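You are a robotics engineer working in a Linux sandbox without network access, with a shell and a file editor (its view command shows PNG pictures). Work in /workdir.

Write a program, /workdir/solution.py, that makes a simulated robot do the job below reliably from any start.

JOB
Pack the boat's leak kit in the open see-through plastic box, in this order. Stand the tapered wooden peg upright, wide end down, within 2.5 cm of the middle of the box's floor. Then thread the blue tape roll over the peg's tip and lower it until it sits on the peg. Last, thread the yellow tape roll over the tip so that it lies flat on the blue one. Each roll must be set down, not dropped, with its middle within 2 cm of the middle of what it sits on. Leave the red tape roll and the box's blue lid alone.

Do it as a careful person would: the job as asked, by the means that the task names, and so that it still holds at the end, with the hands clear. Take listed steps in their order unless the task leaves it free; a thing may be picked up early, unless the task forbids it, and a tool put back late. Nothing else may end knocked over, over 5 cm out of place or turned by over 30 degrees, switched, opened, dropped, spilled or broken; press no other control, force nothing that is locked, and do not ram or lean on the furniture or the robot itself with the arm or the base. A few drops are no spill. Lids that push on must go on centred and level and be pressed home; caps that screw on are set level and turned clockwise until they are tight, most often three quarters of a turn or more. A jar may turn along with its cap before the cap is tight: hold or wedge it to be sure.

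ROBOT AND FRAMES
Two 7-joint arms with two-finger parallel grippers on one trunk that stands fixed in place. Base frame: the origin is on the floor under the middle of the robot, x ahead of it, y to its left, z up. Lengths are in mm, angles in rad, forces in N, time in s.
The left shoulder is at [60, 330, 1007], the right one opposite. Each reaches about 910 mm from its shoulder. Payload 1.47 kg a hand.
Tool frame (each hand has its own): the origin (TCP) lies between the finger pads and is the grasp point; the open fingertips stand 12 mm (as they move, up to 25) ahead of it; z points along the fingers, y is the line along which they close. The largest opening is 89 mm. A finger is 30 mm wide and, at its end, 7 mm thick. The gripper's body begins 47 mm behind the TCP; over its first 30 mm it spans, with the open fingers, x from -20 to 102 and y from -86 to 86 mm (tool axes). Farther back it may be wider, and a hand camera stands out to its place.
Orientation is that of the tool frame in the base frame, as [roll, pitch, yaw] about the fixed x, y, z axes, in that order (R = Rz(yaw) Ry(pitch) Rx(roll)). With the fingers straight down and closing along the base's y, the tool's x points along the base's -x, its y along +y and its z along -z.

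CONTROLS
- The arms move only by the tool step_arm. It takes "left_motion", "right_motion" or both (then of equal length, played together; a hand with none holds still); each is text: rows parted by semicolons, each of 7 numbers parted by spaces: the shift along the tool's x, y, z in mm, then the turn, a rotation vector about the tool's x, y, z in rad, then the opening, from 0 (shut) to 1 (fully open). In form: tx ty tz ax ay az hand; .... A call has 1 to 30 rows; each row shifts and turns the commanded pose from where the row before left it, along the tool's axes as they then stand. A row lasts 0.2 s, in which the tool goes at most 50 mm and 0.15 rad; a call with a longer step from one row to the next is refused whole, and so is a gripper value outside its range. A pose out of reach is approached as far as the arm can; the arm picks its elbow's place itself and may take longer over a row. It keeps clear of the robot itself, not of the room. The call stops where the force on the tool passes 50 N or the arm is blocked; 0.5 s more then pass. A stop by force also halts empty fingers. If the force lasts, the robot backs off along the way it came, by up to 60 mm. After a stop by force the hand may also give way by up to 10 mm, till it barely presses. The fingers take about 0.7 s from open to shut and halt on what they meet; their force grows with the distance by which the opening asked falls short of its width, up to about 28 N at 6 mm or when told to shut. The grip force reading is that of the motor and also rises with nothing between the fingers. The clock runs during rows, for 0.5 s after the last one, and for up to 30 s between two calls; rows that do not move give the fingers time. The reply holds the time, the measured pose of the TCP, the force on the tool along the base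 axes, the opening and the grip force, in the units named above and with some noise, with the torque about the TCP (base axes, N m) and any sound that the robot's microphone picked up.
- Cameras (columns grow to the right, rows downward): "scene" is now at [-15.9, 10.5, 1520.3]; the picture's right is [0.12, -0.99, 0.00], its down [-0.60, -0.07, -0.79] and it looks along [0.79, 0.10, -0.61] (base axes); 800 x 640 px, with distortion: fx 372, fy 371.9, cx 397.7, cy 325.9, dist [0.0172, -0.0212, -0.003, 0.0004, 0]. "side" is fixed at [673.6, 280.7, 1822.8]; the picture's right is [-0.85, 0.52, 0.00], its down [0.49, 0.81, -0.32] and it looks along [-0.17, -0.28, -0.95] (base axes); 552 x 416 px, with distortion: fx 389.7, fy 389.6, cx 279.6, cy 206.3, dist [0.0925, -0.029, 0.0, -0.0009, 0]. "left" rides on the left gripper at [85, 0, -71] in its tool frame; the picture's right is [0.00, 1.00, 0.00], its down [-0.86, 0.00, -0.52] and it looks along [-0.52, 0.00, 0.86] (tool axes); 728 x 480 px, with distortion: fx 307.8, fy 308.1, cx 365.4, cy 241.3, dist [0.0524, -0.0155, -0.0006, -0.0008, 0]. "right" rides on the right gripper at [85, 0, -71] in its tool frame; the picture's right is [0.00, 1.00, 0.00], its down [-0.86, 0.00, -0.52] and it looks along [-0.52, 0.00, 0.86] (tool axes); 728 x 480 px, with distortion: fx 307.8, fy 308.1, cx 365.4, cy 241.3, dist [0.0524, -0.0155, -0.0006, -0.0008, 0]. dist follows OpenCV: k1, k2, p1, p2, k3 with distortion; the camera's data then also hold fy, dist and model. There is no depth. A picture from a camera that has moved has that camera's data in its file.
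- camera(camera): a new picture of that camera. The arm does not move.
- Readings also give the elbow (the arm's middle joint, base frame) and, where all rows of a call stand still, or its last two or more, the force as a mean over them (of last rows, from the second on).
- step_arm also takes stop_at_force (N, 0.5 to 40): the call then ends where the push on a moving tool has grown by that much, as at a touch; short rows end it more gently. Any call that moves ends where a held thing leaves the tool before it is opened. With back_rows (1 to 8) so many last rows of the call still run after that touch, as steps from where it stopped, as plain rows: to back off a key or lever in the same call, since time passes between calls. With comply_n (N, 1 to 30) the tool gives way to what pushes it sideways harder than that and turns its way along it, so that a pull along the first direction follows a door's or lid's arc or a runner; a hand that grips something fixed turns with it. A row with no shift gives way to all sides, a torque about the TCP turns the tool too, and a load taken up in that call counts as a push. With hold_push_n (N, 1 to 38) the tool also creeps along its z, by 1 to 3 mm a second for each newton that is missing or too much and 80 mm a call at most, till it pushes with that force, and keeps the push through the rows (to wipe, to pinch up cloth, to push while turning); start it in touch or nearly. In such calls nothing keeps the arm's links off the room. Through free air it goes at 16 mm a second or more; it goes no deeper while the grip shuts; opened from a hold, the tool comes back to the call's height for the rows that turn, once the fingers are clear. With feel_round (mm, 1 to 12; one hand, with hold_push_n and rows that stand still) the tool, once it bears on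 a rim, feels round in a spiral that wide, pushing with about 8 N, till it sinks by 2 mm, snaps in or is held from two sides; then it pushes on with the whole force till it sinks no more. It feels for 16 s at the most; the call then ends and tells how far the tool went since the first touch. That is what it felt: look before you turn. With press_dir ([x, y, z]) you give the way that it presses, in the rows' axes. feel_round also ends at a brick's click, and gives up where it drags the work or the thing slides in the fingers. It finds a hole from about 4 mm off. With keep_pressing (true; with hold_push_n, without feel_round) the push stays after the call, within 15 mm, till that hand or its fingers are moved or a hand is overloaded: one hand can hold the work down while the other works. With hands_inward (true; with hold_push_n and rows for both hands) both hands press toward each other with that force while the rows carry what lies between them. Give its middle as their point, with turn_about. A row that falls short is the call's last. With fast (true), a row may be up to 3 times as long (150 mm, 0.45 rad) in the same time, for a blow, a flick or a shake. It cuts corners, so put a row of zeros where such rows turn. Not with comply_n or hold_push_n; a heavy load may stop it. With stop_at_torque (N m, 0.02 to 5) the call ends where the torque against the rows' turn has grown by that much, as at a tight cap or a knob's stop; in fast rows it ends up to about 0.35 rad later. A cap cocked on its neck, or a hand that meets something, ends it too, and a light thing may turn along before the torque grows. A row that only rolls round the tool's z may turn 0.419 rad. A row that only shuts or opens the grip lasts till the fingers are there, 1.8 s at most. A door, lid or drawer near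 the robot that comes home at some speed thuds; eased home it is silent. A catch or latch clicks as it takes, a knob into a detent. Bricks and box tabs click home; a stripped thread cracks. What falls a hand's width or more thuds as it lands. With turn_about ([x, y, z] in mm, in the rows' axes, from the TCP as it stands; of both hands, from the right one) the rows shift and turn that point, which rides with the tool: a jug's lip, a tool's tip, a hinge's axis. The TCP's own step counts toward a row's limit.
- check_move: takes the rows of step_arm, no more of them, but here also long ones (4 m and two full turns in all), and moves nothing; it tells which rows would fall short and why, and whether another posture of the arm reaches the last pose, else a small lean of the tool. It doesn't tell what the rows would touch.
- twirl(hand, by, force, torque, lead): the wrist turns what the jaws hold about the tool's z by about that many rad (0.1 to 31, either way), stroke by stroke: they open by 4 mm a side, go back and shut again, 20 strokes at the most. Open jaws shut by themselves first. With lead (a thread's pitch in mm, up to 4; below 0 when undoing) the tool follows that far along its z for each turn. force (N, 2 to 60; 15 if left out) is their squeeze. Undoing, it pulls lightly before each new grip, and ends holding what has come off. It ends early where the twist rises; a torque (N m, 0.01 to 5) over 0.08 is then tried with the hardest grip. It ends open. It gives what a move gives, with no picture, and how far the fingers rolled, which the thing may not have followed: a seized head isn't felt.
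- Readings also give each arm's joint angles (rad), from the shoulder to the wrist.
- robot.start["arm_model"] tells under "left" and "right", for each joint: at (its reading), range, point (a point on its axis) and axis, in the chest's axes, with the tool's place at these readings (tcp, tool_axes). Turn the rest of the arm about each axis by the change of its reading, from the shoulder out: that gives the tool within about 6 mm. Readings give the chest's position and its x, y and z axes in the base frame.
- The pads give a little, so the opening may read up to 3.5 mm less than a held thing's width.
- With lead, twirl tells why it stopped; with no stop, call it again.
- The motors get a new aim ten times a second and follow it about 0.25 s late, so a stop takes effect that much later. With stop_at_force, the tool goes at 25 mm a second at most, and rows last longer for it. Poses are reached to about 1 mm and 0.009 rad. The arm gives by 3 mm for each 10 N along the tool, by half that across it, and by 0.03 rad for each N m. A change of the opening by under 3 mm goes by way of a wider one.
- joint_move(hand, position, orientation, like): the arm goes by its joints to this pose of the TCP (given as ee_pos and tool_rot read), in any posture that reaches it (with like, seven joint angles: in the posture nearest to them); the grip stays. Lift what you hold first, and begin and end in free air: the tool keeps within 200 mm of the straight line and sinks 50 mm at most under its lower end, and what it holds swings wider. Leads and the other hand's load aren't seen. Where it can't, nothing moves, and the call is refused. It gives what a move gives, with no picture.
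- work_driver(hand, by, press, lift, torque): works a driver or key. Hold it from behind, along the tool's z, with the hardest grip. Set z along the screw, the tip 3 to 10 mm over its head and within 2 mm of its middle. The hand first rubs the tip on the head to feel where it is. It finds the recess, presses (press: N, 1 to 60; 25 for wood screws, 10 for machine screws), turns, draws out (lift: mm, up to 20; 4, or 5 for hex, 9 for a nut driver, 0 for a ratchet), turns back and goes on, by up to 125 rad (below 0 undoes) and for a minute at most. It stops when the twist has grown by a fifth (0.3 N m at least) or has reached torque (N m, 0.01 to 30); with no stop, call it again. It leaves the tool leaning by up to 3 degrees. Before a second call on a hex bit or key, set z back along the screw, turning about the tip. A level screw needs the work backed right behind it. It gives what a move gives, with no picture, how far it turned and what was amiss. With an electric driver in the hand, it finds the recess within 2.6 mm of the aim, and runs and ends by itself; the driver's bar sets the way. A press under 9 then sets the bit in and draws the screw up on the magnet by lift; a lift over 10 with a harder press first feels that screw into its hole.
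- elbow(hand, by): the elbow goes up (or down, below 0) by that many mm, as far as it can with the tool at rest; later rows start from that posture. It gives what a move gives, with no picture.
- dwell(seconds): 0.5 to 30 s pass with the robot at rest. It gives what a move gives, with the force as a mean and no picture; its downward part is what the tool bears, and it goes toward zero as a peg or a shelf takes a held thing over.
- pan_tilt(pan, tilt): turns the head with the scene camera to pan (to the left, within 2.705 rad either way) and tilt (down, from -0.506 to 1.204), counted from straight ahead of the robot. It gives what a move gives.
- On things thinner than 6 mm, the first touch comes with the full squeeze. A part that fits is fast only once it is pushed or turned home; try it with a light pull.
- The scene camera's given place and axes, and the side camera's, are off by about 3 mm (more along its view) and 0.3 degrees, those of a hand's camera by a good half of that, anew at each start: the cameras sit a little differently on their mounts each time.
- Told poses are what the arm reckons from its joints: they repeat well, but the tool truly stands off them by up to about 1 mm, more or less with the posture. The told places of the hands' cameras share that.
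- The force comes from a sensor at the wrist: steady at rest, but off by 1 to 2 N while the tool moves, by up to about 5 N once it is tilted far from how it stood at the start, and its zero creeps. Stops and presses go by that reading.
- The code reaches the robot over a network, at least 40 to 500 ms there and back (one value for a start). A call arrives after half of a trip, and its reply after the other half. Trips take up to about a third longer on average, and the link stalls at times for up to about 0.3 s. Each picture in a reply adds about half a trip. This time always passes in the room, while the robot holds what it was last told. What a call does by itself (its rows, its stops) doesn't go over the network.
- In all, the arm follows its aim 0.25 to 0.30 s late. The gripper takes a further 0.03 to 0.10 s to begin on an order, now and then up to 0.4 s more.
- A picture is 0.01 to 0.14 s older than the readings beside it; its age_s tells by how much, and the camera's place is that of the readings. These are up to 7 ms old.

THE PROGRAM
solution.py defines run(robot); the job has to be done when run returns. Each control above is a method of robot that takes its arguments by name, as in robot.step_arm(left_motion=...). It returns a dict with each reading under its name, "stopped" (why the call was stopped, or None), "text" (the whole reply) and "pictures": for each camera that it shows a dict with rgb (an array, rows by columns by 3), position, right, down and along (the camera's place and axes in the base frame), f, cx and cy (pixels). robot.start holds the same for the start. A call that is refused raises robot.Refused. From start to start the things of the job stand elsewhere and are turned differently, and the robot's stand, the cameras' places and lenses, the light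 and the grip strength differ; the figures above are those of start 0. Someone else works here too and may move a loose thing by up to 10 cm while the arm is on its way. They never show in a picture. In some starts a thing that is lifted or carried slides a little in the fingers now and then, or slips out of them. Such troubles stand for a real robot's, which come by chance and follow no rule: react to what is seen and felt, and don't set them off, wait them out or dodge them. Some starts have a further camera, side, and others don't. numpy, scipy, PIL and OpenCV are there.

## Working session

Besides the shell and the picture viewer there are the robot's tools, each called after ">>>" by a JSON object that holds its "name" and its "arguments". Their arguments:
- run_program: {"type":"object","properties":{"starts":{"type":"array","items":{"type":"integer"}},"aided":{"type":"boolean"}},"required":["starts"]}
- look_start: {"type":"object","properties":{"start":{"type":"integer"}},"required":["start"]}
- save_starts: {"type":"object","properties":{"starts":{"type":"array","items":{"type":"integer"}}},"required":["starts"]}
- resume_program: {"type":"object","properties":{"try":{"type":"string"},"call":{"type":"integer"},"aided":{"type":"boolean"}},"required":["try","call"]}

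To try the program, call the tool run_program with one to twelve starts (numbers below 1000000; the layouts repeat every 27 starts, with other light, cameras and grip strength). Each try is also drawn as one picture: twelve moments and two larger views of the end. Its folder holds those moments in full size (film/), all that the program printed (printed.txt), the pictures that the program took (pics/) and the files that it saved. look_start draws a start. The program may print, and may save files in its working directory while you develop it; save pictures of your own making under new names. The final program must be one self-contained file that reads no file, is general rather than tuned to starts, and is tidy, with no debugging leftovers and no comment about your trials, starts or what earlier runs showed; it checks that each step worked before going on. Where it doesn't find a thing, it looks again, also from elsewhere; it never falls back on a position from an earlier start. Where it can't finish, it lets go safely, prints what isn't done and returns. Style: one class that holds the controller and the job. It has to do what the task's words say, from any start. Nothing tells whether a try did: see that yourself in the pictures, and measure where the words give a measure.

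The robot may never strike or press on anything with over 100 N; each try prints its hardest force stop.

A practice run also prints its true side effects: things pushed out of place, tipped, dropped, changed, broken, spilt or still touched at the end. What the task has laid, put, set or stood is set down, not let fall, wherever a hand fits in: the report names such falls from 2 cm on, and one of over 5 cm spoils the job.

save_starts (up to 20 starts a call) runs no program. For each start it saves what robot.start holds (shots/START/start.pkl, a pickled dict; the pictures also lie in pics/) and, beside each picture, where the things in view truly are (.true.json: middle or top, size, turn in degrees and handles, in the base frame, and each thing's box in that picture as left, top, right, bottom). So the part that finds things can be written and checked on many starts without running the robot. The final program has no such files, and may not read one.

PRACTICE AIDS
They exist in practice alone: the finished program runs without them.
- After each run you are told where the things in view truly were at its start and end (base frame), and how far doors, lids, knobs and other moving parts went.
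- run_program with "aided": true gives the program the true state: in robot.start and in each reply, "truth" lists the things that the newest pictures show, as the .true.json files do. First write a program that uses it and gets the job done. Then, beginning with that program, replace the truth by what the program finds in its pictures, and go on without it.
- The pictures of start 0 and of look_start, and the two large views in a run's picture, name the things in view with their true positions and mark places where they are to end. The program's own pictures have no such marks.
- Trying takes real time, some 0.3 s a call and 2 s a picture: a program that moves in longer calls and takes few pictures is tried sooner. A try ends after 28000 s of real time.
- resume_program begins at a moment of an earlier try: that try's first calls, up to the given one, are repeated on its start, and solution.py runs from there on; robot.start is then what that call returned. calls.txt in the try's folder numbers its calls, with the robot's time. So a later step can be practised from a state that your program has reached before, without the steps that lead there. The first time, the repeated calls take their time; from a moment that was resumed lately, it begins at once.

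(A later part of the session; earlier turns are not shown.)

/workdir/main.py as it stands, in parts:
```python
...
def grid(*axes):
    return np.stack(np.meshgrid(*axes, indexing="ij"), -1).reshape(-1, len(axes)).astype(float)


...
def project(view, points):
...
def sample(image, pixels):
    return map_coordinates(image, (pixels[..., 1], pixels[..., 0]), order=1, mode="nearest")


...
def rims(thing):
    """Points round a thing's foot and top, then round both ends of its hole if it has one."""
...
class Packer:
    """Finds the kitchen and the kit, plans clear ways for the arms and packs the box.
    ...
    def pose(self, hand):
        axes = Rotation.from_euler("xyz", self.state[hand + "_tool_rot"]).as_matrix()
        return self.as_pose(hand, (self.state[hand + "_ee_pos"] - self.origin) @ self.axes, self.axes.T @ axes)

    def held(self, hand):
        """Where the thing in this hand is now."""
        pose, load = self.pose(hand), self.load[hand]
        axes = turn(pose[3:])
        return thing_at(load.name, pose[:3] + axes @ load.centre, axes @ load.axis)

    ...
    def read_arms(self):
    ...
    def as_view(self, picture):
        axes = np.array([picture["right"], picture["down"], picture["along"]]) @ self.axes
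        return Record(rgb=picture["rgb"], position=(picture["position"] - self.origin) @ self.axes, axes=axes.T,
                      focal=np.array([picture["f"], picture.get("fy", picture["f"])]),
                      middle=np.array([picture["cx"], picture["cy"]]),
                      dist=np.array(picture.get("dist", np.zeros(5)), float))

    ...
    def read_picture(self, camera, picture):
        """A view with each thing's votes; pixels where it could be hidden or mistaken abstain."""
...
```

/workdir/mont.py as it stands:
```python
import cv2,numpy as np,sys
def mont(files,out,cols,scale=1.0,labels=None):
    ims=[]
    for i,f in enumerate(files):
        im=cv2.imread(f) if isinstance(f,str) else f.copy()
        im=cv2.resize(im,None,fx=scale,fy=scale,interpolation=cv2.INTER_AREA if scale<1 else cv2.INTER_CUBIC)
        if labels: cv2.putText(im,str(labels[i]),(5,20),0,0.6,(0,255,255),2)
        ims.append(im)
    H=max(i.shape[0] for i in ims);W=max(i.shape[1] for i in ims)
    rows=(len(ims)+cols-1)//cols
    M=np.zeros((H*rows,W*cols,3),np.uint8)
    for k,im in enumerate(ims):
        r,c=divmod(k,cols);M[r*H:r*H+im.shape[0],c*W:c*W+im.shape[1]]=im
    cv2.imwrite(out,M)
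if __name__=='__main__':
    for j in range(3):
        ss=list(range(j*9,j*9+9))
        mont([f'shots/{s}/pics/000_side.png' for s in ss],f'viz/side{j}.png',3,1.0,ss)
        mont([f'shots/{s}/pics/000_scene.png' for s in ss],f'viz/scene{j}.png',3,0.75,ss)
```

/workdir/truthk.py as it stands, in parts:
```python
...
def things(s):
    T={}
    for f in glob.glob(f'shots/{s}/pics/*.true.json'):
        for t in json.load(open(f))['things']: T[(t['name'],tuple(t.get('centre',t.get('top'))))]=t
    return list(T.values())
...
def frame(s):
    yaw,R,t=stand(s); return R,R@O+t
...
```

```bash
cd /workdir && export OMP_NUM_THREADS=1 OPENBLAS_NUM_THREADS=1; (python fake.py $(seq 1 13) > f1.txt 2>&1 &  python fake.py $(seq 14 26) > f2.txt 2>&1; wait); cat f1.txt f2.txt | uniq -c | cut -c1-520
```

```text
      1 1 OK cpu 20 sim 124 calls 59 pics 23 R pick peg h90 t30 put [ 80. 108.  41.] h-0 t30; R pick blue h40 t30 put [ 80. 108.  41.] h0 t30; L pick yellow h-10 t45 put [ 60. 440.   9.] h-20 t45; R pick yellow h41 t35 put [ 80. 108.  59.] h-0 t35;
      1 2 OK cpu 11 sim 99 calls 44 pics 19 R pick peg h-70 t35 put [ 80. 108.  41.] h0 t35; R pick blue h40 t30 put [ 80. 108.  41.] h0 t30; R pick yellow h30 t45 put [ 80. 108.  59.] h0 t45;
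      1 3 OK cpu 13 sim 100 calls 44 pics 19 L pick peg h-40 t40 put [ 71. 173.  41.] h10 t40; L pick blue h-0 t30 put [ 71. 173.  41.] h10 t30; L pick yellow h-10 t35 put [ 71. 173.  59.] h0 t35;
      1 4 OK cpu 20 sim 128 calls 60 pics 23 R pick peg h-20 t35 put [ 80. 108.  41.] h0 t35; R pick blue h40 t30 put [ 80. 108.  41.] h-0 t30; L pick yellow h-0 t45 put [ 60. 440.   9.] h-10 t45; R pick yellow h38 t35 put [ 80. 108.  59.] h0 t35;
      1 5 OK cpu 11 sim 96 calls 44 pics 19 L pick peg h-20 t45 put [ 79. 209.  41.] h0 t45; L pick blue h-10 t30 put [ 79. 209.  41.] h0 t30; L pick yellow h0 t35 put [ 79. 209.  59.] h-10 t35;
      1 6 OK cpu 17 sim 124 calls 59 pics 23 R pick peg h-30 t35 put [ 80. 108.  41.] h0 t35; R pick blue h50 t30 put [ 80. 108.  41.] h0 t30; L pick yellow h30 t45 put [ 60. 440.   9.] h-30 t45; R pick yellow h40 t35 put [ 80. 108.  59.] h0 t35;
      1 7 OK cpu 9 sim 94 calls 44 pics 19 R pick peg h-0 t40 put [ 65. 108.  41.] h10 t40; R pick blue h30 t30 put [ 65. 108.  41.] h10 t30; R pick yellow h40 t35 put [ 65. 108.  59.] h-0 t35;
      1 8 OK cpu 10 sim 99 calls 44 pics 19 R pick peg h-40 t25 put [ 70. 179.  41.] h-0 t25; R pick blue h-0 t25 put [ 70. 179.  41.] h10 t25; R pick yellow h70 t25 put [ 70. 179.  59.] h0 t25;
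      1 9 OK cpu 15 sim 123 calls 59 pics 23 R pick peg h40 t35 put [ 80. 108.  41.] h-0 t35; R pick blue h40 t30 put [ 80. 108.  41.] h-0 t30; L pick yellow h-10 t45 put [ 60. 440.   9.] h-20 t45; R pick yellow h34 t35 put [ 80. 108.  59.] h0 t35;
      1    SHORT [-2.41 -4.43 -1.47 -0.95  3.88 -2.19]
      1    SHORT [-0.61  1.01  4.55  0.58 -1.31  0.53]
      1 10 OK cpu 24 sim 164 calls 76 pics 29 R pick peg h30 t40 put [78. 63. 41.] h-90 t40; L pick blue h-10 t45 put [ 60. 260.   9.] h-40 t45; R pick blue h20 t35 put [78. 63. 41.] h-90 t35; L pick yellow h-10 t45 put [ 60. 440.   9.] h-20 t45; R pick yellow h40 t40 put [78. 63. 59.] h-80 t40;
      1 11 OK cpu 18 sim 120 calls 59 pics 23 R pick peg h20 t40 put [ 80. 108.  41.] h-0 t40; R pick blue h40 t30 put [ 80. 108.  41.] h0 t30; L pick yellow h-10 t45 put [ 60. 440.   9.] h-20 t45; R pick yellow h38 t35 put [ 80. 108.  59.] h0 t35;
      1    SHORT [ 5.73 -3.43  0.18 -5.42 -0.69 -3.58]
      1 12 OK cpu 23 sim 146 calls 73 pics 27 R pick peg h-50 t35 put [ 80. 108.  41.] h-0 t35; R pick blue h40 t50 put [ 60. 440.   9.] h40 t50; R pick blue h41 t30 put [ 80. 108.  41.] h-0 t30; L pick yellow h-10 t45 put [ 60. 360.   9.] h-30 t45; R pick yellow h20 t35 put [ 80. 108.  59.] h-0 t35;
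      1 13 OK cpu 16 sim 127 calls 59 pics 23 R pick peg h-10 t35 put [ 80. 108.  41.] h0 t35; R pick blue h-10 t35 put [ 80. 108.  41.] h0 t35; L pick yellow h-70 t45 put [ 60. 440.   9.] h-10 t45; R pick yellow h38 t35 put [ 80. 108.  59.] h-0 t35;
      1 14 OK cpu 21 sim 124 calls 59 pics 23 R pick peg h40 t35 put [ 80. 108.  41.] h-0 t35; L pick blue h40 t45 put [ 60. 480.   9.] h-10 t45; R pick blue h45 t30 put [ 80. 108.  41.] h-0 t30; R pick yellow h-10 t40 put [ 80. 108.  59.] h0 t40;
      1 15 OK cpu 30 sim 161 calls 74 pics 27 L pick peg h-10 t35 put [ 80. 108.  41.] h0 t35; L pick blue h-150 t-30 put [ 60. 440.   9.] h-110 t-30; R pick blue h43 t30 put [ 80. 108.  41.] h-0 t30; L pick yellow h0 t45 put [ 60. 360.   9.] h-20 t45; R pick yellow h14 t40 put [ 80. 108.  59.] h0 t40;
      1 16 OK cpu 17 sim 122 calls 59 pics 23 R pick peg h40 t35 put [ 80. 108.  41.] h-0 t35; L pick blue h-10 t45 put [ 85. 400.   9.] h-20 t45; R pick blue h8 t30 put [ 80. 108.  41.] h-0 t30; R pick yellow h50 t35 put [ 80. 108.  59.] h0 t35;
      1 17 OK cpu 22 sim 121 calls 59 pics 23 R pick peg h-30 t45 put [ 80. 108.  41.] h-0 t45; R pick blue h-0 t25 put [ 80. 108.  41.] h-0 t25; L pick yellow h-10 t45 put [ 60. 440.   9.] h-20 t45; R pick yellow h37 t35 put [ 80. 108.  59.] h0 t35;
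     16 Trying again: the right arm has no clear way
      1 Not done: stand the peg in the middle of the box
      1 Not done: seat the blue roll on the peg
      1 Not done: lay the yellow roll on the blue one
      1 18 FAIL cpu 43 sim 13 calls 3 pics 1 
      1 19 OK cpu 10 sim 98 calls 45 pics 19 R pick peg h-20 t45 put [ 77. 147.  41.] h10 t45; R pick blue h40 t25 put [ 77. 147.  41.] h10 t25; R pick yellow h60 t50 put [ 77. 147.  59.] h10 t50;
      1    SHORT [-0.33 -0.24  3.56  0.39 -1.38  0.43]
      1    SHORT [ 2.21  2.21  0.65  3.96 -1.12  1.26]
      1 20 OK cpu 16 sim 124 calls 59 pics 23 R pick peg h20 t35 put [ 80. 108.  41.] h-0 t35; R pick blue h40 t30 put [ 80. 108.  41.] h-0 t30; L pick yellow h-70 t45 put [ 60. 360.   9.] h-30 t45; R pick yellow h16 t35 put [ 80. 108.  59.] h-0 t35;
     14 Trying again: no hand has room to take the blue to the box
      1 Not done: seat the blue roll on the peg
      1 Not done: lay the yellow roll on the blue one
      1 21 FAIL cpu 76 sim 75 calls 33 pics 11 L pick peg h-80 t45 put [ 60. 460.  37.] h-60 t45; R pick peg h-4 t50 put [ 80. 108.  41.] h-0 t50;
      1 22 OK cpu 10 sim 98 calls 44 pics 19 R pick peg h-20 t35 put [ 80. 108.  41.] h0 t35; R pick blue h10 t30 put [ 80. 108.  41.] h0 t30; R pick yellow h40 t45 put [ 80. 108.  59.] h0 t45;
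      1 23 OK cpu 15 sim 121 calls 59 pics 23 R pick peg h40 t35 put [ 75. 146.  41.] h-10 t35; L pick blue h-10 t45 put [ 60. 400.   9.] h-20 t45; R pick blue h31 t30 put [ 75. 146.  41.] h-10 t30; R pick yellow h70 t40 put [ 75. 146.  59.] h0 t40;
      1 24 OK cpu 16 sim 123 calls 59 pics 23 R pick peg h40 t35 put [ 69. 176.  41.] h-10 t35; R pick blue h10 t30 put [ 69. 176.  41.] h-10 t30; L pick yellow h40 t45 put [ 60. 440.   9.] h-20 t45; R pick yellow h40 t35 put [ 69. 176.  59.] h0 t35;
      1 25 OK cpu 15 sim 118 calls 59 pics 23 R pick peg h40 t35 put [ 49. 132.  41.] h0 t35; R pick blue h40 t30 put [ 49. 132.  41.] h-0 t30; L pick yellow h-20 t45 put [ 60. 360.   9.] h-30 t45; R pick yellow h14 t35 put [ 49. 132.  59.] h10 t35;
      1 26 OK cpu 16 sim 126 calls 59 pics 23 R pick peg h90 t20 put [ 80. 108.  41.] h10 t20; R pick blue h30 t30 put [ 80. 108.  41.] h0 t30; L pick yellow h-10 t45 put [ 60. 440.   9.] h-20 t45; R pick yellow h34 t35 put [ 80. 108.  59.] h-0 t35;
```

```bash
cd /workdir && cat > devtail.py <<'EOF'


# ======================= development wrapper (logging only)
import pickle, time, traceback
np.set_printoptions(precision=2, suppress=True, linewidth=220)
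class Proxy:
    def __init__(s, robot):
        s.r = robot; s.start = robot.start; s.Refused = robot.Refused; s.log = [("start", {}, robot.start)]; s.p = None
    def __getattr__(s, name):
        def call(**k):
            rep = getattr(s.r, name)(**k); s.log.append((name, k, rep)); n = len(s.log) - 1
            if name == "camera":
                print(f"  #{n} camera {k['camera']}")
                s.log[-1][1]["memory"] = pickle.dumps((s.p.state if s.p.state is not s.start else None, s.p.origin, s.p.axes, s.p.opening, s.p.load, s.p.things, s.p.packed))
            elif name == "step_arm":
                h = [x for x in k if x.endswith("_motion")][0].split("_")[0]; old = s.p.state; s.p.state = rep
                po = s.p.pose(h); s.p.state = old
                print(f"  #{n} t{rep['t']:.0f} {h[0]} {k[h+'_motion'].count(';')+1}r {po[:3].round(1)} {np.degrees(po[3:]).round()} F{rep[h+'_ft_force']} op{rep[h+'_opening']} g{rep[h+'_grip_force']} {k.get('stop_at_force') or ''} {rep['stopped'] or ''} {rep.get('sound') or rep.get('sounds') or ''}")
            return rep
        return call
def show(x):
    if isinstance(x, Record) and hasattr(x, "centre"): return f"<{x.name} {x.centre.round(1)} {x.axis.round(2)} m{getattr(x,'match',0):.2f}>"
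    if isinstance(x, Record) and hasattr(x, "grasp"): return f"<plan {x.hand} {x.grasp} {show(x.stopover)}>"
    if isinstance(x, Record): return "<>"
    return str(x).replace("\n", "")
def traced(name):
    f = getattr(Packer, name)
    def g(s, *a, **k):
        t = time.process_time(); r = f(s, *a, **k)
        extra = show(s.held(a[0])) + show(s.load[a[0]]) if name == "hold" else show(s.things[s.packed[-1]]) if name in ("see_stack", "inspect") and s.packed else ""
        print(f"{name}({', '.join(show(x) for x in a)}) -> {show(r)} {extra} [{time.process_time()-t:.1f}s]"); return r
    setattr(Packer, name, g)
for n in ("detect", "hold", "see_stack", "plan", "route", "lower", "inspect", "placing"):
    if hasattr(Packer, n): traced(n)
def run(robot):
    r = Proxy(robot); r.p = p = Packer(r)
    try: p.run()
    except Exception: traceback.print_exc(); print(traceback.format_exc())
    print("frame", p.origin, p.axes[:, 0])
    pickle.dump(r.log, open("log.pkl", "wb"))
EOF
cat main.py devtail.py > solution.py
```

```text
(no output)
```

>>> {"name": "run_program", "arguments": {"starts": [7], "aided": true}}

```text
start 7: the program ran to its end; ended at 390 s after 208 calls; force stops 0; side effects: none; picture: runs/005_start7/film.png
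truly, at the start (base frame, mm): softwood bung middle [636.0, -10.0, 947.0], turned 56.0 degrees; blue box top [630.0, -240.0, 914.0], turned 102.0 degrees; insulating tape roll middle [637.0, 80.0, 919.0], turned 64.0 degrees; insulating tape roll middle [673.0, 159.0, 919.0], turned 9.0 degrees; food box middle [630.0, -240.0, 944.0], turned 102.0 degrees; upper basket key middle [736.0, -165.0, 1180.0], slid to -0.0 (shut 0.0, open 3.0); lower basket key middle [736.0, -165.0, 1070.0], slid to -0.0 (shut 0.0, open 3.0); insulating tape roll middle [630.0, 250.0, 919.0], turned -90.0 degrees; air fryer heat dial middle [724.0, -165.0, 985.0], turned to 140.0 degrees (shut 0.0, open 210.0)
truly, at the end (base frame, mm): softwood bung middle [627.0, -60.0, 947.0], turned 119.0 degrees; blue box top [630.0, -240.0, 914.0], turned 102.0 degrees; insulating tape roll middle [637.0, 80.0, 919.0], turned 64.0 degrees; insulating tape roll middle [673.0, 159.0, 919.0], turned 9.0 degrees; food box middle [630.0, -240.0, 944.0], turned 102.0 degrees; insulating tape roll middle [630.0, 250.0, 919.0], turned -90.0 degrees; upper basket key middle [736.0, -165.0, 1180.0], slid to -0.0 (shut 0.0, open 3.0); lower basket key middle [736.0, -165.0, 1070.0], slid to -0.0 (shut 0.0, open 3.0); air fryer heat dial middle [724.0, -165.0, 985.0], turned to 140.0 degrees (shut 0.0, open 210.0); lid middle [700.0, 430.0, 915.0], turned -90.0 degrees; microwave door middle [658.0, -594.0, 1222.0], turned to 0.0 degrees (shut 0.0, open 100.0)
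truly, parts that move: upper basket key slides from 0 (shut) to 3 (open) mm: -0 at the start, -0 to -0 on the way, -0 at the end; lower basket key slides from 0 (shut) to 3 (open) mm: -0 at the start, -0 to -0 on the way, -0 at the end; air fryer heat dial turns from 0 (shut) to 210 (open) degrees: 140 at the start, 140 to 140 on the way, 140 at the end; microwave door turns from 0 (shut) to 100 (open) degrees: 0 at the start, 0 to 0 on the way, 0 at the end; lower air fryer drawer slides from 0 (shut) to 220 (open) mm: 0 at the start, 0 to 0 on the way, 0 at the end; upper air fryer drawer slides from 0 (shut) to 220 (open) mm: 0 at the start, 0 to 0 on the way, 0 at the end
  
  #195 camera right
detect(<>, box) -> <box [ 62.2 100.1  34.5] [-0.19  0.98  0.  ] m0.33>  [0.1s]
placing(right, <peg [ 64.7 110.6  41.5] [0. 0. 1.] m0.00>, 91.0) -> [ 58.65 110.29  66.6    0.17   0.61   0.  ]  [0.0s]
route(right, [ 58.65 110.29 157.6    0.17   0.61   0.  ]) -> [array([ 58.65, 110.29, 157.6 ,   0.17,   0.61,   0.  ])]  [0.0s]
  #196 t369 r 2r [ 58.2 109.5 158.4] [10. 35.  0.] F[0.7, -0.8, 0.0] op29.5 g25.8   
  #197 camera right
Trying again: the box has moved
  #198 camera right
hold(right, <peg [ 63.8 110.  133.3] [0.01 0.01 1.  ] m0.60>) -> None <peg [ 63.8 110.  133.3] [0.01 0.01 1.  ] m0.00><peg [-10.    0.6  23.8] [ 0.59 -0.01 -0.81] m0.00> [0.0s]
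placing(right, <peg [ 60.  280.   37.5] [0. 0. 1.] m0.00>, 20.0) -> [ 53.98 280.4   62.56  -0.01   0.63   0.01]  [0.0s]
route(right, [ 53.98 280.4   90.56  -0.01   0.63   0.01]) -> [[ 57.12 152.21 237.22   0.13   0.62   0.01] [ 56.07 161.49 222.22   0.09   0.63   0.01] [ 66.3  228.5  169.19   0.16   0.63   0.01] [ 53.98 280.4   90.56  -0.01   0.63   0.01]]  [0.6s]
  #199 t374 r 17r [ 54.5 280.6  89.1] [-0. 36.  0.] F[0.9, -0.7, 0.5] op29.5 g25.9   
  #200 camera right
hold(right, <peg [ 60.6 279.4  63.9] [0.   0.01 1.  ] m0.44>) -> None <peg [ 60.6 279.4  63.9] [0.   0.01 1.  ] m0.00><peg [-9.8  1.3 24. ] [ 0.59 -0.01 -0.81] m0.00> [0.0s]
  #201 t376 r 2r [ 53.3 280.7  82.5] [-1. 36.  1.] F[0.9, -0.6, 0.2] op29.5 g25.8   
  #202 t378 r 6r [ 54.2 280.9  69.8] [-0. 36.  1.] F[1.0, -0.3, 0.6] op29.5 g25.8 3.5  
  #203 t382 r 24r [ 53.7 281.1  62.7] [-0. 36.  1.] F[1.2, -0.9, 1.1] op29.5 g26.0 3.5 stopped in row 14 (right hand): the force on the tool changed by as much as was asked; the commanded pose now lies on the row's line, as far along as the tool got 
lower(right, [ 53.82 280.92  62.69  -0.01   0.63   0.02]) -> 0.014352595985712924  [0.0s]
  #205 t384 r 3r [ 53.7 281.   62.8] [-0. 36.  1.] F[0.9, -0.8, 0.7] op52.0 g0.1   
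  #206 t386 r 2r [ 53.8 280.8  66.8] [-0. 36.  1.] F[0.7, -0.8, 0.7] op52.0 g0.1   
  #207 t387 r 6r [ 12.3 280.5 118.6] [-1. 36.  1.] F[1.1, -0.6, 0.6] op52.0 g0.1   
route(right, [-191.66   68.    226.9     0.17    0.      0.  ]) -> [array([-191.66,   68.  ,  226.9 ,    0.17,    0.  ,    0.  ])]  [0.0s]
  #208 t390 r 9r [-192.7   67.9  226.6] [10.  0.  0.] F[-0.1, 0.0, 1.0] op52.0 g0.0   
Not done: stand the peg in the middle of the box
Not done: seat the blue roll on the peg
Not done: lay the yellow roll on the blue one
frame [ 566.84 -341.93  910.  ] [1. 0. 0.]
```

```bash
cd /workdir && head -90 runs/005_start7/printed.txt | cut -c1-260; grep Trying runs/005_start7/printed.txt; ls runs/005_start7/pics | head -30
```

```text
route(left, [-190.87  616.86  226.9    -0.17    0.      0.  ]) -> [array([-190.87,  616.86,  226.9 ,   -0.17,    0.  ,    0.  ])]  [0.0s]
  #1 t8 l 28r [-191.2  616.7  225.5] [-10.  -0.  -0.] F[0.0, 0.0, 0.2] op88.8 g0.0   
route(right, [-191.66   68.    226.9     0.17    0.      0.  ]) -> [array([-191.66,   68.  ,  226.9 ,    0.17,    0.  ,    0.  ])]  [0.0s]
  #2 t15 r 28r [-191.8   67.6  225.8] [10. -0.  0.] F[0.0, -0.1, 0.2] op88.8 g0.1   
  #4 camera scene
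detect(<>, box) -> <box [ 64.7 110.6  34.5] [-0.2   0.98  0.  ] m0.87>  [0.1s]
detect(<>, lid) -> <lid [136.7 782.7   5. ] [-0.  1.  0.] m0.27>  [0.1s]
detect(<>, peg) -> <peg [ 69.5 340.6  37.5] [0. 0. 1.] m0.86>  [0.0s]
detect(<>, blue) -> <blue [ 73.4 430.3   9. ] [0. 0. 1.] m0.91>  [0.0s]
detect(<>, yellow) -> <yellow [111.8 510.2   9. ] [0. 0. 1.] m0.81>  [0.0s]
detect(<>, red) -> <red [ 65.8 600.4   9. ] [0. 0. 1.] m0.87>  [0.0s]
plan(peg) -> <plan right [ 62.63 340.62  61.68   0.     0.7   -0.  ] None>  [1.4s]
route(right, [ 17.63 340.62 115.3    0.     0.7   -0.  ]) -> [array([ 17.63, 340.62, 115.3 ,   0.  ,   0.7 ,  -0.  ])]  [0.0s]
  #5 t21 r 11r [ 17.5 341.1 116. ] [ 0. 40.  0.] F[0.8, -0.6, -0.2] op52.0 g0.2   
  #6 camera right
detect(<>, box) -> <box [ 73.8 103.8  34.5] [ 0.4  -0.92  0.  ] m0.26>  [0.1s]
detect(<>, lid) -> None  [0.0s]
detect(<>, peg) -> <peg [ 40.9 243.7  37.5] [0. 0. 1.] m0.85>  [0.1s]
detect(<>, blue) -> <blue [ 70.4 421.4   9. ] [0. 0. 1.] m0.90>  [0.0s]
detect(<>, yellow) -> <yellow [106.2 501.2   9. ] [0. 0. 1.] m0.81>  [0.0s]
detect(<>, red) -> <red [ 62.  590.7   9. ] [0. 0. 1.] m0.43>  [0.1s]
plan(peg) -> <plan right [ 38.83 249.4   62.24  -1.22   0.61  -0.  ] None>  [1.3s]
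route(right, [ 25.09 287.13 119.58  -1.22   0.61  -0.  ]) -> [array([ 25.09, 287.13, 119.58,  -1.22,   0.61,  -0.  ])]  [0.0s]
  #7 t27 r 13r [ 25.4 286.6 120.5] [-70.  35.   0.] F[0.1, 0.1, 0.2] op52.0 g0.0   
  #8 camera right
detect(<>, box) -> <box [ 68.1 101.1  34.5] [ 0.32 -0.95  0.  ] m0.36>  [0.1s]
detect(<>, lid) -> None  [0.0s]
detect(<>, peg) -> <peg [ 38.9 237.9  37.5] [0. 0. 1.] m0.91>  [0.0s]
detect(<>, blue) -> None  [0.0s]
detect(<>, yellow) -> None  [0.0s]
detect(<>, red) -> None  [0.0s]
  #9 t30 r 5r [ 26.7 270.3 103.2] [-70.  35.  -0.] F[0.2, 0.1, 0.4] op52.0 g0.0 6.0  
  #10 t33 r 13r [ 36.7 243.9  62.4] [-70.  35.   0.] F[0.2, -0.2, 0.8] op52.0 g0.1 6.0  
  #11 camera right
  #12 t35 r 3r [ 36.6 243.9  62.3] [-70.  35.   0.] F[0.0, 0.0, 0.8] op29.5 g26.2   
hold(right, <peg [ 38.9 238.9  37.5] [0. 0. 1.] m0.86>) -> None <peg [ 38.9 238.9  37.5] [-0. -0.  1.] m0.00><peg [-9.6 -0.4 23.5] [ 0.57 -0.   -0.82] m0.00> [0.0s]
  #13 t36 r 3r [ 37.  244.   81.9] [-70.  35.  -1.] F[0.3, 0.2, 0.4] op29.5 g26.3   
  #14 camera scene
detect(<>, box) -> <box [ 85.7 131.7  34.5] [-0.99  0.12  0.  ] m0.27>  [0.1s]
placing(right, <peg [ 64.7 110.6  41.5] [0. 0. 1.] m0.00>, 91.0) -> [ 59.37 109.24  66.3    0.17   0.61   0.  ]  [0.0s]
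route(right, [ 59.37 109.24 162.3    0.17   0.61   0.  ]) -> [[ 66.94 257.91 183.86  -0.81   0.61  -0.01] [ 73.54 204.31 190.26  -0.26   0.61  -0.  ] [ 53.78 127.85 184.22  -0.     0.61  -0.  ] [ 59.37 109.24 162.3    0.17   0.61   0.  ]]  [0.6s]
  #15 t42 r 18r [ 59.4 109.  161.6] [10. 35.  0.] F[1.3, -0.4, -0.3] op29.5 g25.9   
  #16 camera right
hold(right, <peg [ 64.2 109.1 136.9] [0.01 0.01 1.  ] m0.70>) -> None <peg [ 64.2 109.1 136.9] [0.01 0.01 1.  ] m0.00><peg [-10.4   0.7  23. ] [ 0.59 -0.01 -0.81] m0.00> [0.0s]
detect(<>, box) -> <box [ 62.6 100.1  34.5] [ 0.22 -0.98  0.  ] m0.35>  [0.1s]
placing(right, <peg [ 64.7 110.6  41.5] [0. 0. 1.] m0.00>, 91.0) -> [ 59.64 110.28  66.19   0.17   0.63   0.01]  [0.0s]
route(right, [ 59.64 110.28 157.19   0.17   0.63   0.01]) -> [array([ 59.64, 110.28, 157.19,   0.17,   0.63,   0.01])]  [0.0s]
  #17 t44 r 2r [ 59.7 110.1 157.9] [10. 36.  1.] F[1.1, -0.3, -0.3] op29.5 g25.9   
  #18 camera right
hold(right, <peg [ 64.8 110.4 133.1] [0.01 0.   1.  ] m0.44>) -> None <peg [ 64.8 110.4 133.1] [0.01 0.   1.  ] m0.00><peg [-10.4   0.8  23.1] [ 0.59 -0.01 -0.8 ] m0.00> [0.0s]
Trying again: the box has moved
  #19 camera right
placing(right, <peg [ 60.  280.   37.5] [0. 0. 1.] m0.00>, 20.0) -> [ 54.61 280.59  62.28  -0.01   0.64   0.01]  [0.0s]
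route(right, [ 54.61 280.59  90.28  -0.01   0.64   0.01]) -> [[ 54.06 152.7  141.     0.29   0.63   0.01] [ 61.59 138.71 150.12   0.23   0.63   0.01] [ 57.92 237.96 161.61  -0.13   0.63   0.01] [ 54.61 280.59  90.28  -0.01   0.64   0.01]]  [0.6s]
  #20 t48 r 14r [ 54.1 281.2  89.7] [-0. 36.  1.] F[1.1, -0.7, 0.1] op29.5 g26.2   
  #21 camera right
hold(right, <peg [ 59.7 280.2  64.9] [-0.01  0.01  1.  ] m0.48>) -> None <peg [ 59.7 280.2  64.9] [-0.01  0.01  1.  ] m0.00><peg [-10.2   1.2  23.2] [ 0.59 -0.02 -0.81] m0.00> [0.0s]
  #22 t50 r 2r [ 54.3 280.5  81.7] [-1. 36.  1.] F[0.9, -0.3, -0.1] op29.5 g26.0   
  #23 t52 r 5r [ 54.2 280.8  70.1] [-1. 36.  1.] F[1.1, -0.4, -0.4] op29.5 g26.0 3.5  
  #24 t55 r 25r [ 54.4 281.1  62.3] [-1. 36.  1.] F[1.2, -0.3, 0.4] op29.5 g26.3 3.5 stopped in row 14 (right hand): the force on the tool changed by as much as was asked; the commanded pose now lies on the row's line, as far along as the tool got 
lower(right, [ 54.61 280.81  62.3   -0.01   0.63   0.02]) -> 4.443776796847487e-05  [0.0s]
  #26 t58 r 3r [ 54.4 280.5  62.1] [-1. 36.  1.] F[1.2, -0.5, 0.3] op51.5 g0.0   
  #27 t59 r 2r [ 54.4 280.2  66.6] [-1. 36.  1.] F[1.3, -0.2, 0.4] op51.5 g0.0   
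  #28 t61 r 6r [ 13.3 280.2 118.5] [-1. 36.  1.] F[1.0, -0.1, -0.1] op51.5 g0.1   
route(right, [-191.66   68.    226.9     0.17    0.      0.  ]) -> [array([-191.66,   68.  ,  226.9 ,    0.17,    0.  ,    0.  ])]  [0.0s]
  #29 t64 r 9r [-190.8   67.6  227.9] [10. -0.  0.] F[0.3, 0.2, -0.2] op51.5 g0.1   
plan(peg) -> <plan right [ 53.82 280.78  62.24  -0.07   0.62   0.  ] None>  [1.4s]
route(right, [ 13.33 283.34 119.28  -0.07   0.62   0.  ]) -> [array([ 13.33, 283.34, 119.28,  -0.07,   0.62,   0.  ])]  [0.0s]
  #30 t68 r 9r [ 13.7 282.6 118. ] [-4. 36. -0.] F[1.1, -0.4, 0.0] op51.5 g0.1   
  #31 camera right
detect(<>, box) -> <box [63.5 98.6 34.5] [ 0.18 -0.98  0.  ] m0.47>  [0.1s]
detect(<>, lid) -> None  [0.0s]
detect(<>, peg) -> <peg [ 60.6 281.   37.5] [0. 0. 1.] m0.94>  [0.1s]
detect(<>, blue) -> <blue [ 70.1 421.6   9. ] [0. 0. 1.] m0.85>  [0.0s]
detect(<>, yellow) -> <yellow [105.9 501.6   9. ] [0. 0. 1.] m0.62>  [0.1s]
detect(<>, red) -> None  [0.0s]
  #32 t70 r 4r [ 26.1 280.9 103.5] [-0. 35.  0.] F[0.9, -0.3, 0.2] op51.5 g0.1 6.0  
  #33 t74 r 13r [ 55.4 281.   61.2] [ 0. 35.  0.] F[1.1, -0.4, 0.2] op51.5 g0.0 6.0  
  #34 camera right
  #35 t76 r 6r [ 14.3 281.4 120.6] [-0. 35.  0.] F[1.1, -0.4, -0.2] op51.5 g0.1   
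Trying again: the peg is not between the fingers
plan(peg) -> <plan right [ 54.51 281.04  62.24  -0.     0.61  -0.  ] None>  [1.3s]
route(right, [ 14.36 281.04 119.58  -0.     0.61  -0.  ]) -> [array([ 14.36, 281.04, 119.58,  -0.  ,   0.61,  -0.  ])]  [0.0s]
  #36 t78 r 2r [ 14.7 279.7 118.9] [-0. 35.  0.] F[1.1, 0.0, 0.4] op51.5 g0.1   
  #37 camera right
detect(<>, box) -> <box [68.2 99.2 34.5] [-0.29  0.96  0.  ] m0.45>  [0.1s]
detect(<>, lid) -> None  [0.0s]
detect(<>, peg) -> <peg [ 60.8 281.5  37.5] [0. 0. 1.] m0.94>  [0.1s]
detect(<>, blue) -> <blue [ 70.  422.1   9. ] [0. 0. 1.] m0.85>  [0.0s]
detect(<>, yellow) -> <yellow [105.9 502.2   9. ] [0. 0. 1.] m0.70>  [0.1s]
Trying again: the box has moved
Trying again: the peg is not between the fingers
Trying again: the peg is not between the fingers
Trying again: the box has moved
Trying again: the box has moved
Trying again: the peg is not between the fingers
Trying again: the peg is not between the fingers
Trying again: the peg is not between the fingers
Trying again: the peg is not between the fingers
Trying again: the peg is not between the fingers
Trying again: the box has moved
Trying again: the box has moved
Trying again: the peg is not between the fingers
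Trying again: the peg is not between the fingers
Trying again: the peg is not between the fingers
Trying again: the box has moved
000_left.json
000_left.png
000_right.json
000_right.png
000_scene.json
000_scene.png
000_side.json
000_side.png
006_scene.json
006_scene.png
008_right.json
008_right.png
012_right.json
012_right.png
016_right.json
016_right.png
019_scene.json
019_scene.png
022_right.json
022_right.png
024_right.json
024_right.png
025_right.json
025_right.png
028_right.json
028_right.png
041_right.json
041_right.png
045_right.json
045_right.png
```

View /workdir/runs/005_start7/film.png

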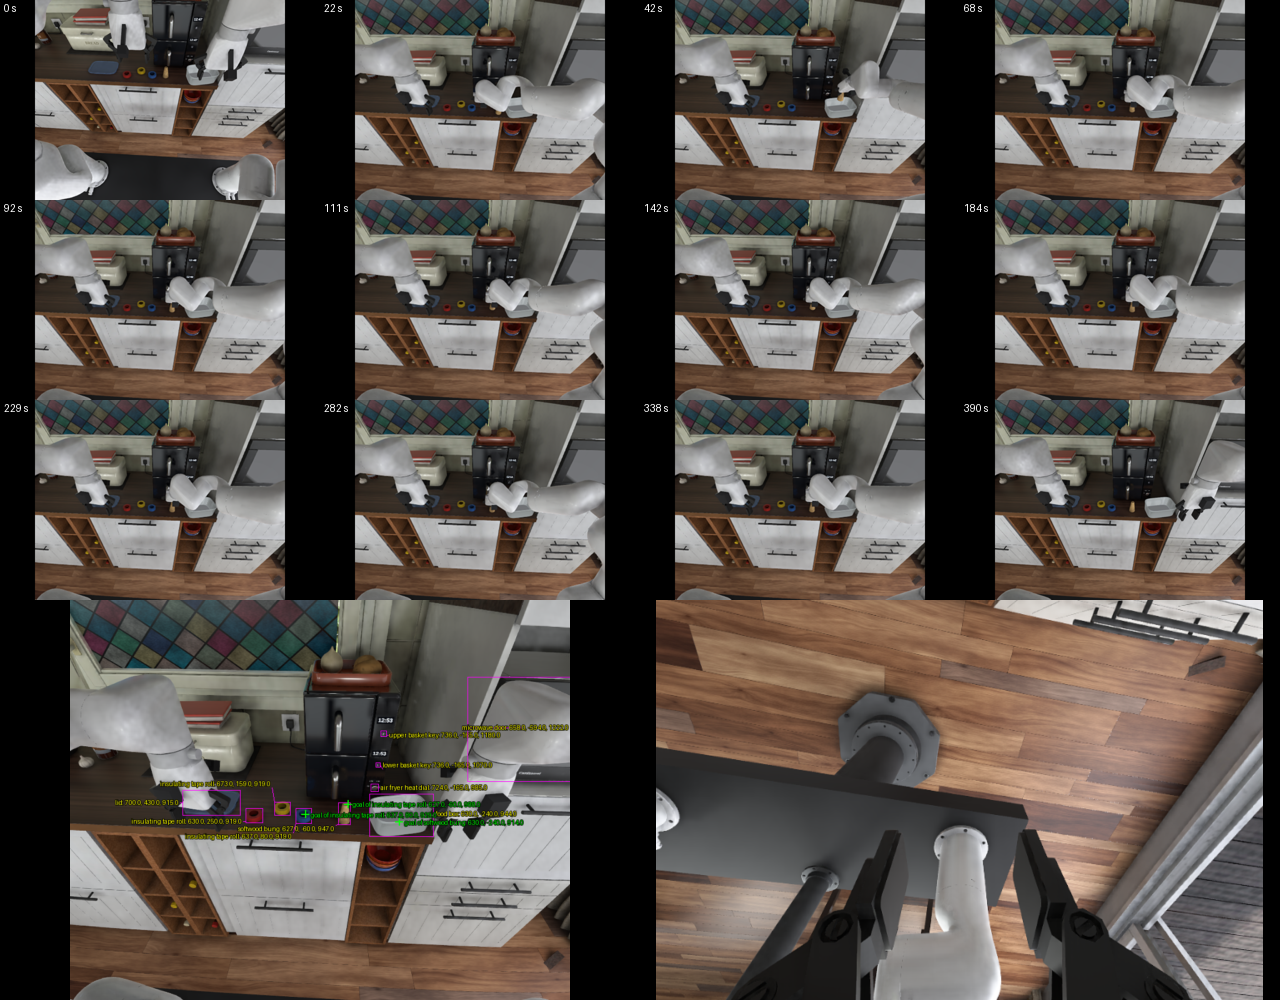

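```bash
cd /workdir && cat > rl.py <<'EOF'
import pickle,glob,numpy as np,cv2,main as M
from mont import mont
np.set_printoptions(precision=2,suppress=True,linewidth=200)
def load(run):
    return pickle.load(open(glob.glob(f'runs/{run:03d}_*')[0]+'/log.pkl','rb'))
def restore(L,n):
    p=M.Packer(M.Record(start=L[0][2]));st,p.origin,p.axes,p.opening,p.load,p.things,p.packed=pickle.loads(L[n][1]['memory'])
    if st:p.state=st
    p.read_arms();c=L[n][1]['camera'];return p,p.read_picture(c,L[n][2]['pictures'][c])
def cams(L): return [n for n,e in enumerate(L) if e[0]=='camera']
def bgr(L,n): return np.ascontiguousarray(L[n][2]['pictures'][L[n][1]['camera']]['rgb'][...,::-1])
def draw(im,v,t,col=(0,255,0)):
    for r in M.project(v,M.rims(t)): cv2.polylines(im,[(np.clip(r,-3000,3000)*8).astype(np.int32)],True,col,1,cv2.LINE_AA,3)
def vim(v,name): return cv2.cvtColor(((v.votes[name]+1)*127).astype(np.uint8),cv2.COLOR_GRAY2BGR)
def show(x): return f"<{x.name} {x.centre.round(1)} {x.axis.round(2)} m{getattr(x,'match',0):.2f}>" if x else 'None'
if __name__=='__main__':
    import sys
    L=load(int(sys.argv[1]));ns=list(map(int,sys.argv[2:])) or cams(L)
    k=len(ns);mont([bgr(L,n) for n in ns],'viz/a.png',2 if k<=6 else 3 if k<=12 else 5,1 if k<=6 else .75 if k<=12 else .5,ns)
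EOF
python - <<'EOF'
from rl import *
L=load(5);ims=[]
for n,name in((8,'box'),(16,'box'),(18,'peg'),(34,'peg')):
    p,v=restore(L,n);im=bgr(L,n);draw(im,v,p.things['box']);ims+=[im,vim(v,name)]
mont(ims,'viz/a.png',2)
print(L[6][2]['truth'])
EOF
```

```text
[{'name': 'softwood bung', 'centre': [606.0, -102.0, 947.0], 'size': [40.0, 40.0, 75.0], 'yaw': 49.0, 'tilt': 0, 'foot_top_z': [910.0, 985.0]}, {'name': 'blue box', 'top': [630.0, -240.0, 914.0], 'size': [126.0, 86.0], 'yaw': 102.0}, {'name': 'insulating tape roll', 'centre': [637.0, 80.0, 919.0], 'size': [54.0, 54.0, 18.0], 'yaw': 64.0, 'tilt': 0, 'foot_top_z': [910.0, 928.0]}, {'name': 'insulating tape roll', 'centre': [673.0, 159.0, 919.0], 'size': [54.0, 54.0, 18.0], 'yaw': 9.0, 'tilt': 0, 'foot_top_z': [910.0, 928.0]}, {'name': 'air fryer heat dial', 'centre': [724.0, -165.0, 985.0], 'handles': [[721.0, -165.0, 985.0]], 'moves': 'turns', 'axis': [1.0, 0.0, 0.0], 'pivot': [739.0, -165.0, 985.0], 'now': 140.0, 'shut_open': [0.0, 210.0]}, {'name': 'lower basket key', 'centre': [736.0, -165.0, 1070.0], 'handles': [[733.0, -165.0, 1070.0]], 'moves': 'slides', 'axis': [1.0, 0.0, 0.0], 'now': -0.0, 'shut_open': [0.0, 3.0]}, {'name': 'lower air fryer drawer', 'centre': [810.0, -28.0, 995.0], 'handles': [[691.0, -25.0, 1002.0]], 'moves': 'slides', 'axis': [-1.0, 0.0, 0.0], 'now': 0.0, 'shut_open': [0.0, 220.0]}, {'name': 'food box', 'centre': [630.0, -240.0, 944.0], 'size': [187.0, 128.0, 67.0], 'yaw': 102.0, 'tilt': 0, 'foot_top_z': [910.0, 977.0]}, {'name': 'upper basket key', 'centre': [736.0, -165.0, 1180.0], 'handles': [[733.0, -165.0, 1180.0]], 'moves': 'slides', 'axis': [1.0, 0.0, 0.0], 'now': -0.0, 'shut_open': [0.0, 3.0]}, {'name': 'upper air fryer drawer', 'centre': [810.0, -28.0, 1179.0], 'handles': [[691.0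, -25.0, 1186.0]], 'moves': 'slides', 'axis': [-1.0, 0.0, 0.0], 'now': 0.0, 'shut_open': [0.0, 220.0]}, {'name': 'insulating tape roll', 'centre': [630.0, 250.0, 919.0], 'size': [54.0, 54.0, 18.0], 'yaw': -90.0, 'tilt': 0, 'foot_top_z': [910.0, 928.0]}, {'name': 'air fryer', 'centre': [917.0, -60.0, 1102.0], 'size': [280.0, 352.0, 385.0], 'yaw': -90.0, 'tilt': 0, 'foot_top_z': [910.0, 1295.0]}, {'name': 'bowl', 'centre': [670.0, -235.0, 703.0], 'size': [140.0, 140.0, 52.0], 'yaw': -108.0, 'tilt': 0, 'foot_top_z': [677.0, 729.0]}, {'name': 'lid', 'centre': [700.0, 430.0, 915.0], 'size': [199.0, 136.0, 10.0], 'yaw': -90.0, 'tilt': 0, 'foot_top_z': [910.0, 919.0]}, {'name': 'potato', 'centre': [863.0, -110.0, 1327.0], 'size': [91.0, 65.0, 53.0], 'yaw': -60.0, 'tilt': 0, 'foot_top_z': [1301.0, 1354.0]}, {'name': 'terracotta dish', 'centre': [903.0, -60.0, 1312.0], 'size': [240.0, 200.0, 35.0], 'yaw': -90.0, 'tilt': 0, 'foot_top_z': [1295.0, 1330.0]}]
```

View /workdir/viz/a.png

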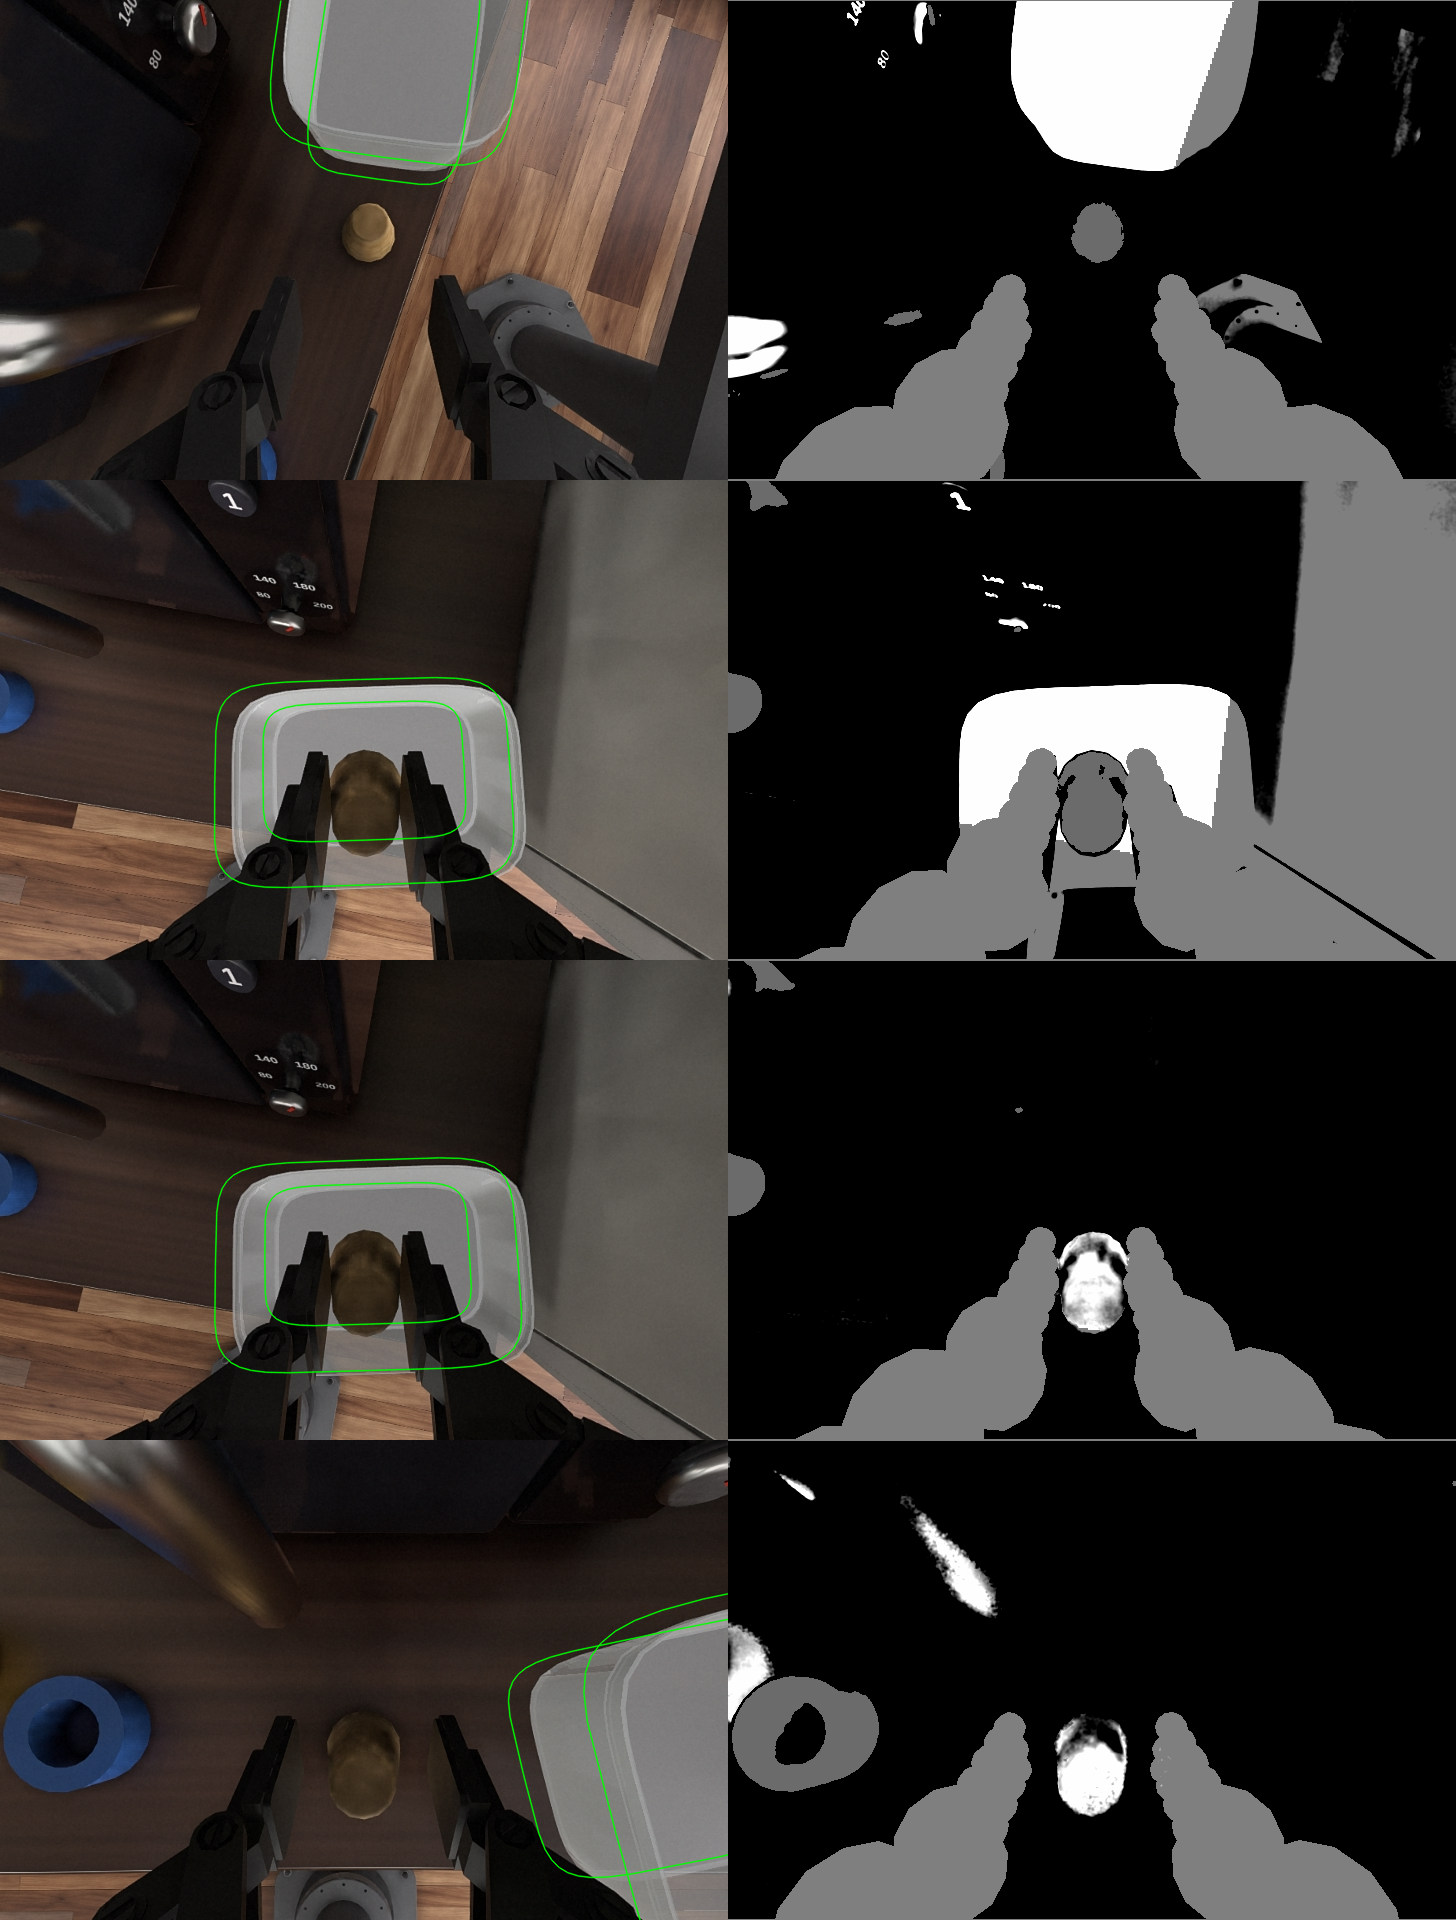

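```bash
cd /workdir && python - <<'EOF'
from rl import *
from truthk import *
L=load(5);ims=[]
p,v=restore(L,16);p.axes,p.origin=frame(7);v=p.as_view(L[16][2]['pictures']['right'])
for ch in (0,2):
    im=v.rgb[...,ch].astype(float)
    print('front',[int(M.sample(im,M.project(v,M.grid([x],np.arange(250,400,5),[0]))).mean()) for x in range(-10,11)])
    print('side ',[int(M.sample(im,M.project(v,M.grid(np.arange(170,280,5),[y],[0]))).mean()) for y in range(-10,11)])
for run,s in((3,0),(4,27)):
    L2=load(run);p.axes,p.origin=frame(s)
    for n,e in enumerate(L2):
        if e[0]=='cam' and 'right' in e[1]['pictures']:
            v=p.as_view(e[1]['pictures']['right']);im=np.ascontiguousarray(v.rgb[...,::-1])
            for line in(M.grid([0],np.arange(0,600,10),[0]),M.grid(np.arange(0,400,10),[0],[0])):
                for q in M.project(v,line):cv2.circle(im,tuple(np.clip(q,-999,2000).round().astype(int)),1,(0,255,0),-1)
            ims.append(im);print(run,n,v.position,v.axes[:,2])
mont(ims,'viz/a.png',3,.7)
EOF
```

```text
front [126, 122, 119, 120, 120, 118, 117, 117, 110, 84, 103, 55, 56, 58, 59, 59, 59, 59, 60, 61, 62]
side  [50, 48, 47, 45, 41, 36, 29, 24, 21, 18, 16, 18, 19, 21, 22, 22, 23, 23, 23, 24, 24]
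front [68, 66, 64, 65, 66, 64, 64, 64, 64, 51, 81, 37, 38, 39, 40, 40, 39, 39, 40, 41, 41]
side  [43, 41, 40, 39, 35, 31, 24, 19, 17, 13, 10, 11, 11, 12, 13, 13, 14, 14, 14, 14, 15]
3 9 [-132.2   43.2  350.8] [ 0.46  0.12 -0.88]
3 12 [-62.9 243.1 300.3] [ 0.47  0.13 -0.87]
3 14 [  5.3 129.  261.5] [ 0.24  0.04 -0.97]
3 31 [-58.7 147.2 262. ] [-0.52  0.   -0.85]
3 37 [-144.1   63.   262.2] [ 0.    0.51 -0.86]
4 27 [-164.6  113.7  292.9] [-0.    0.93 -0.36]
```

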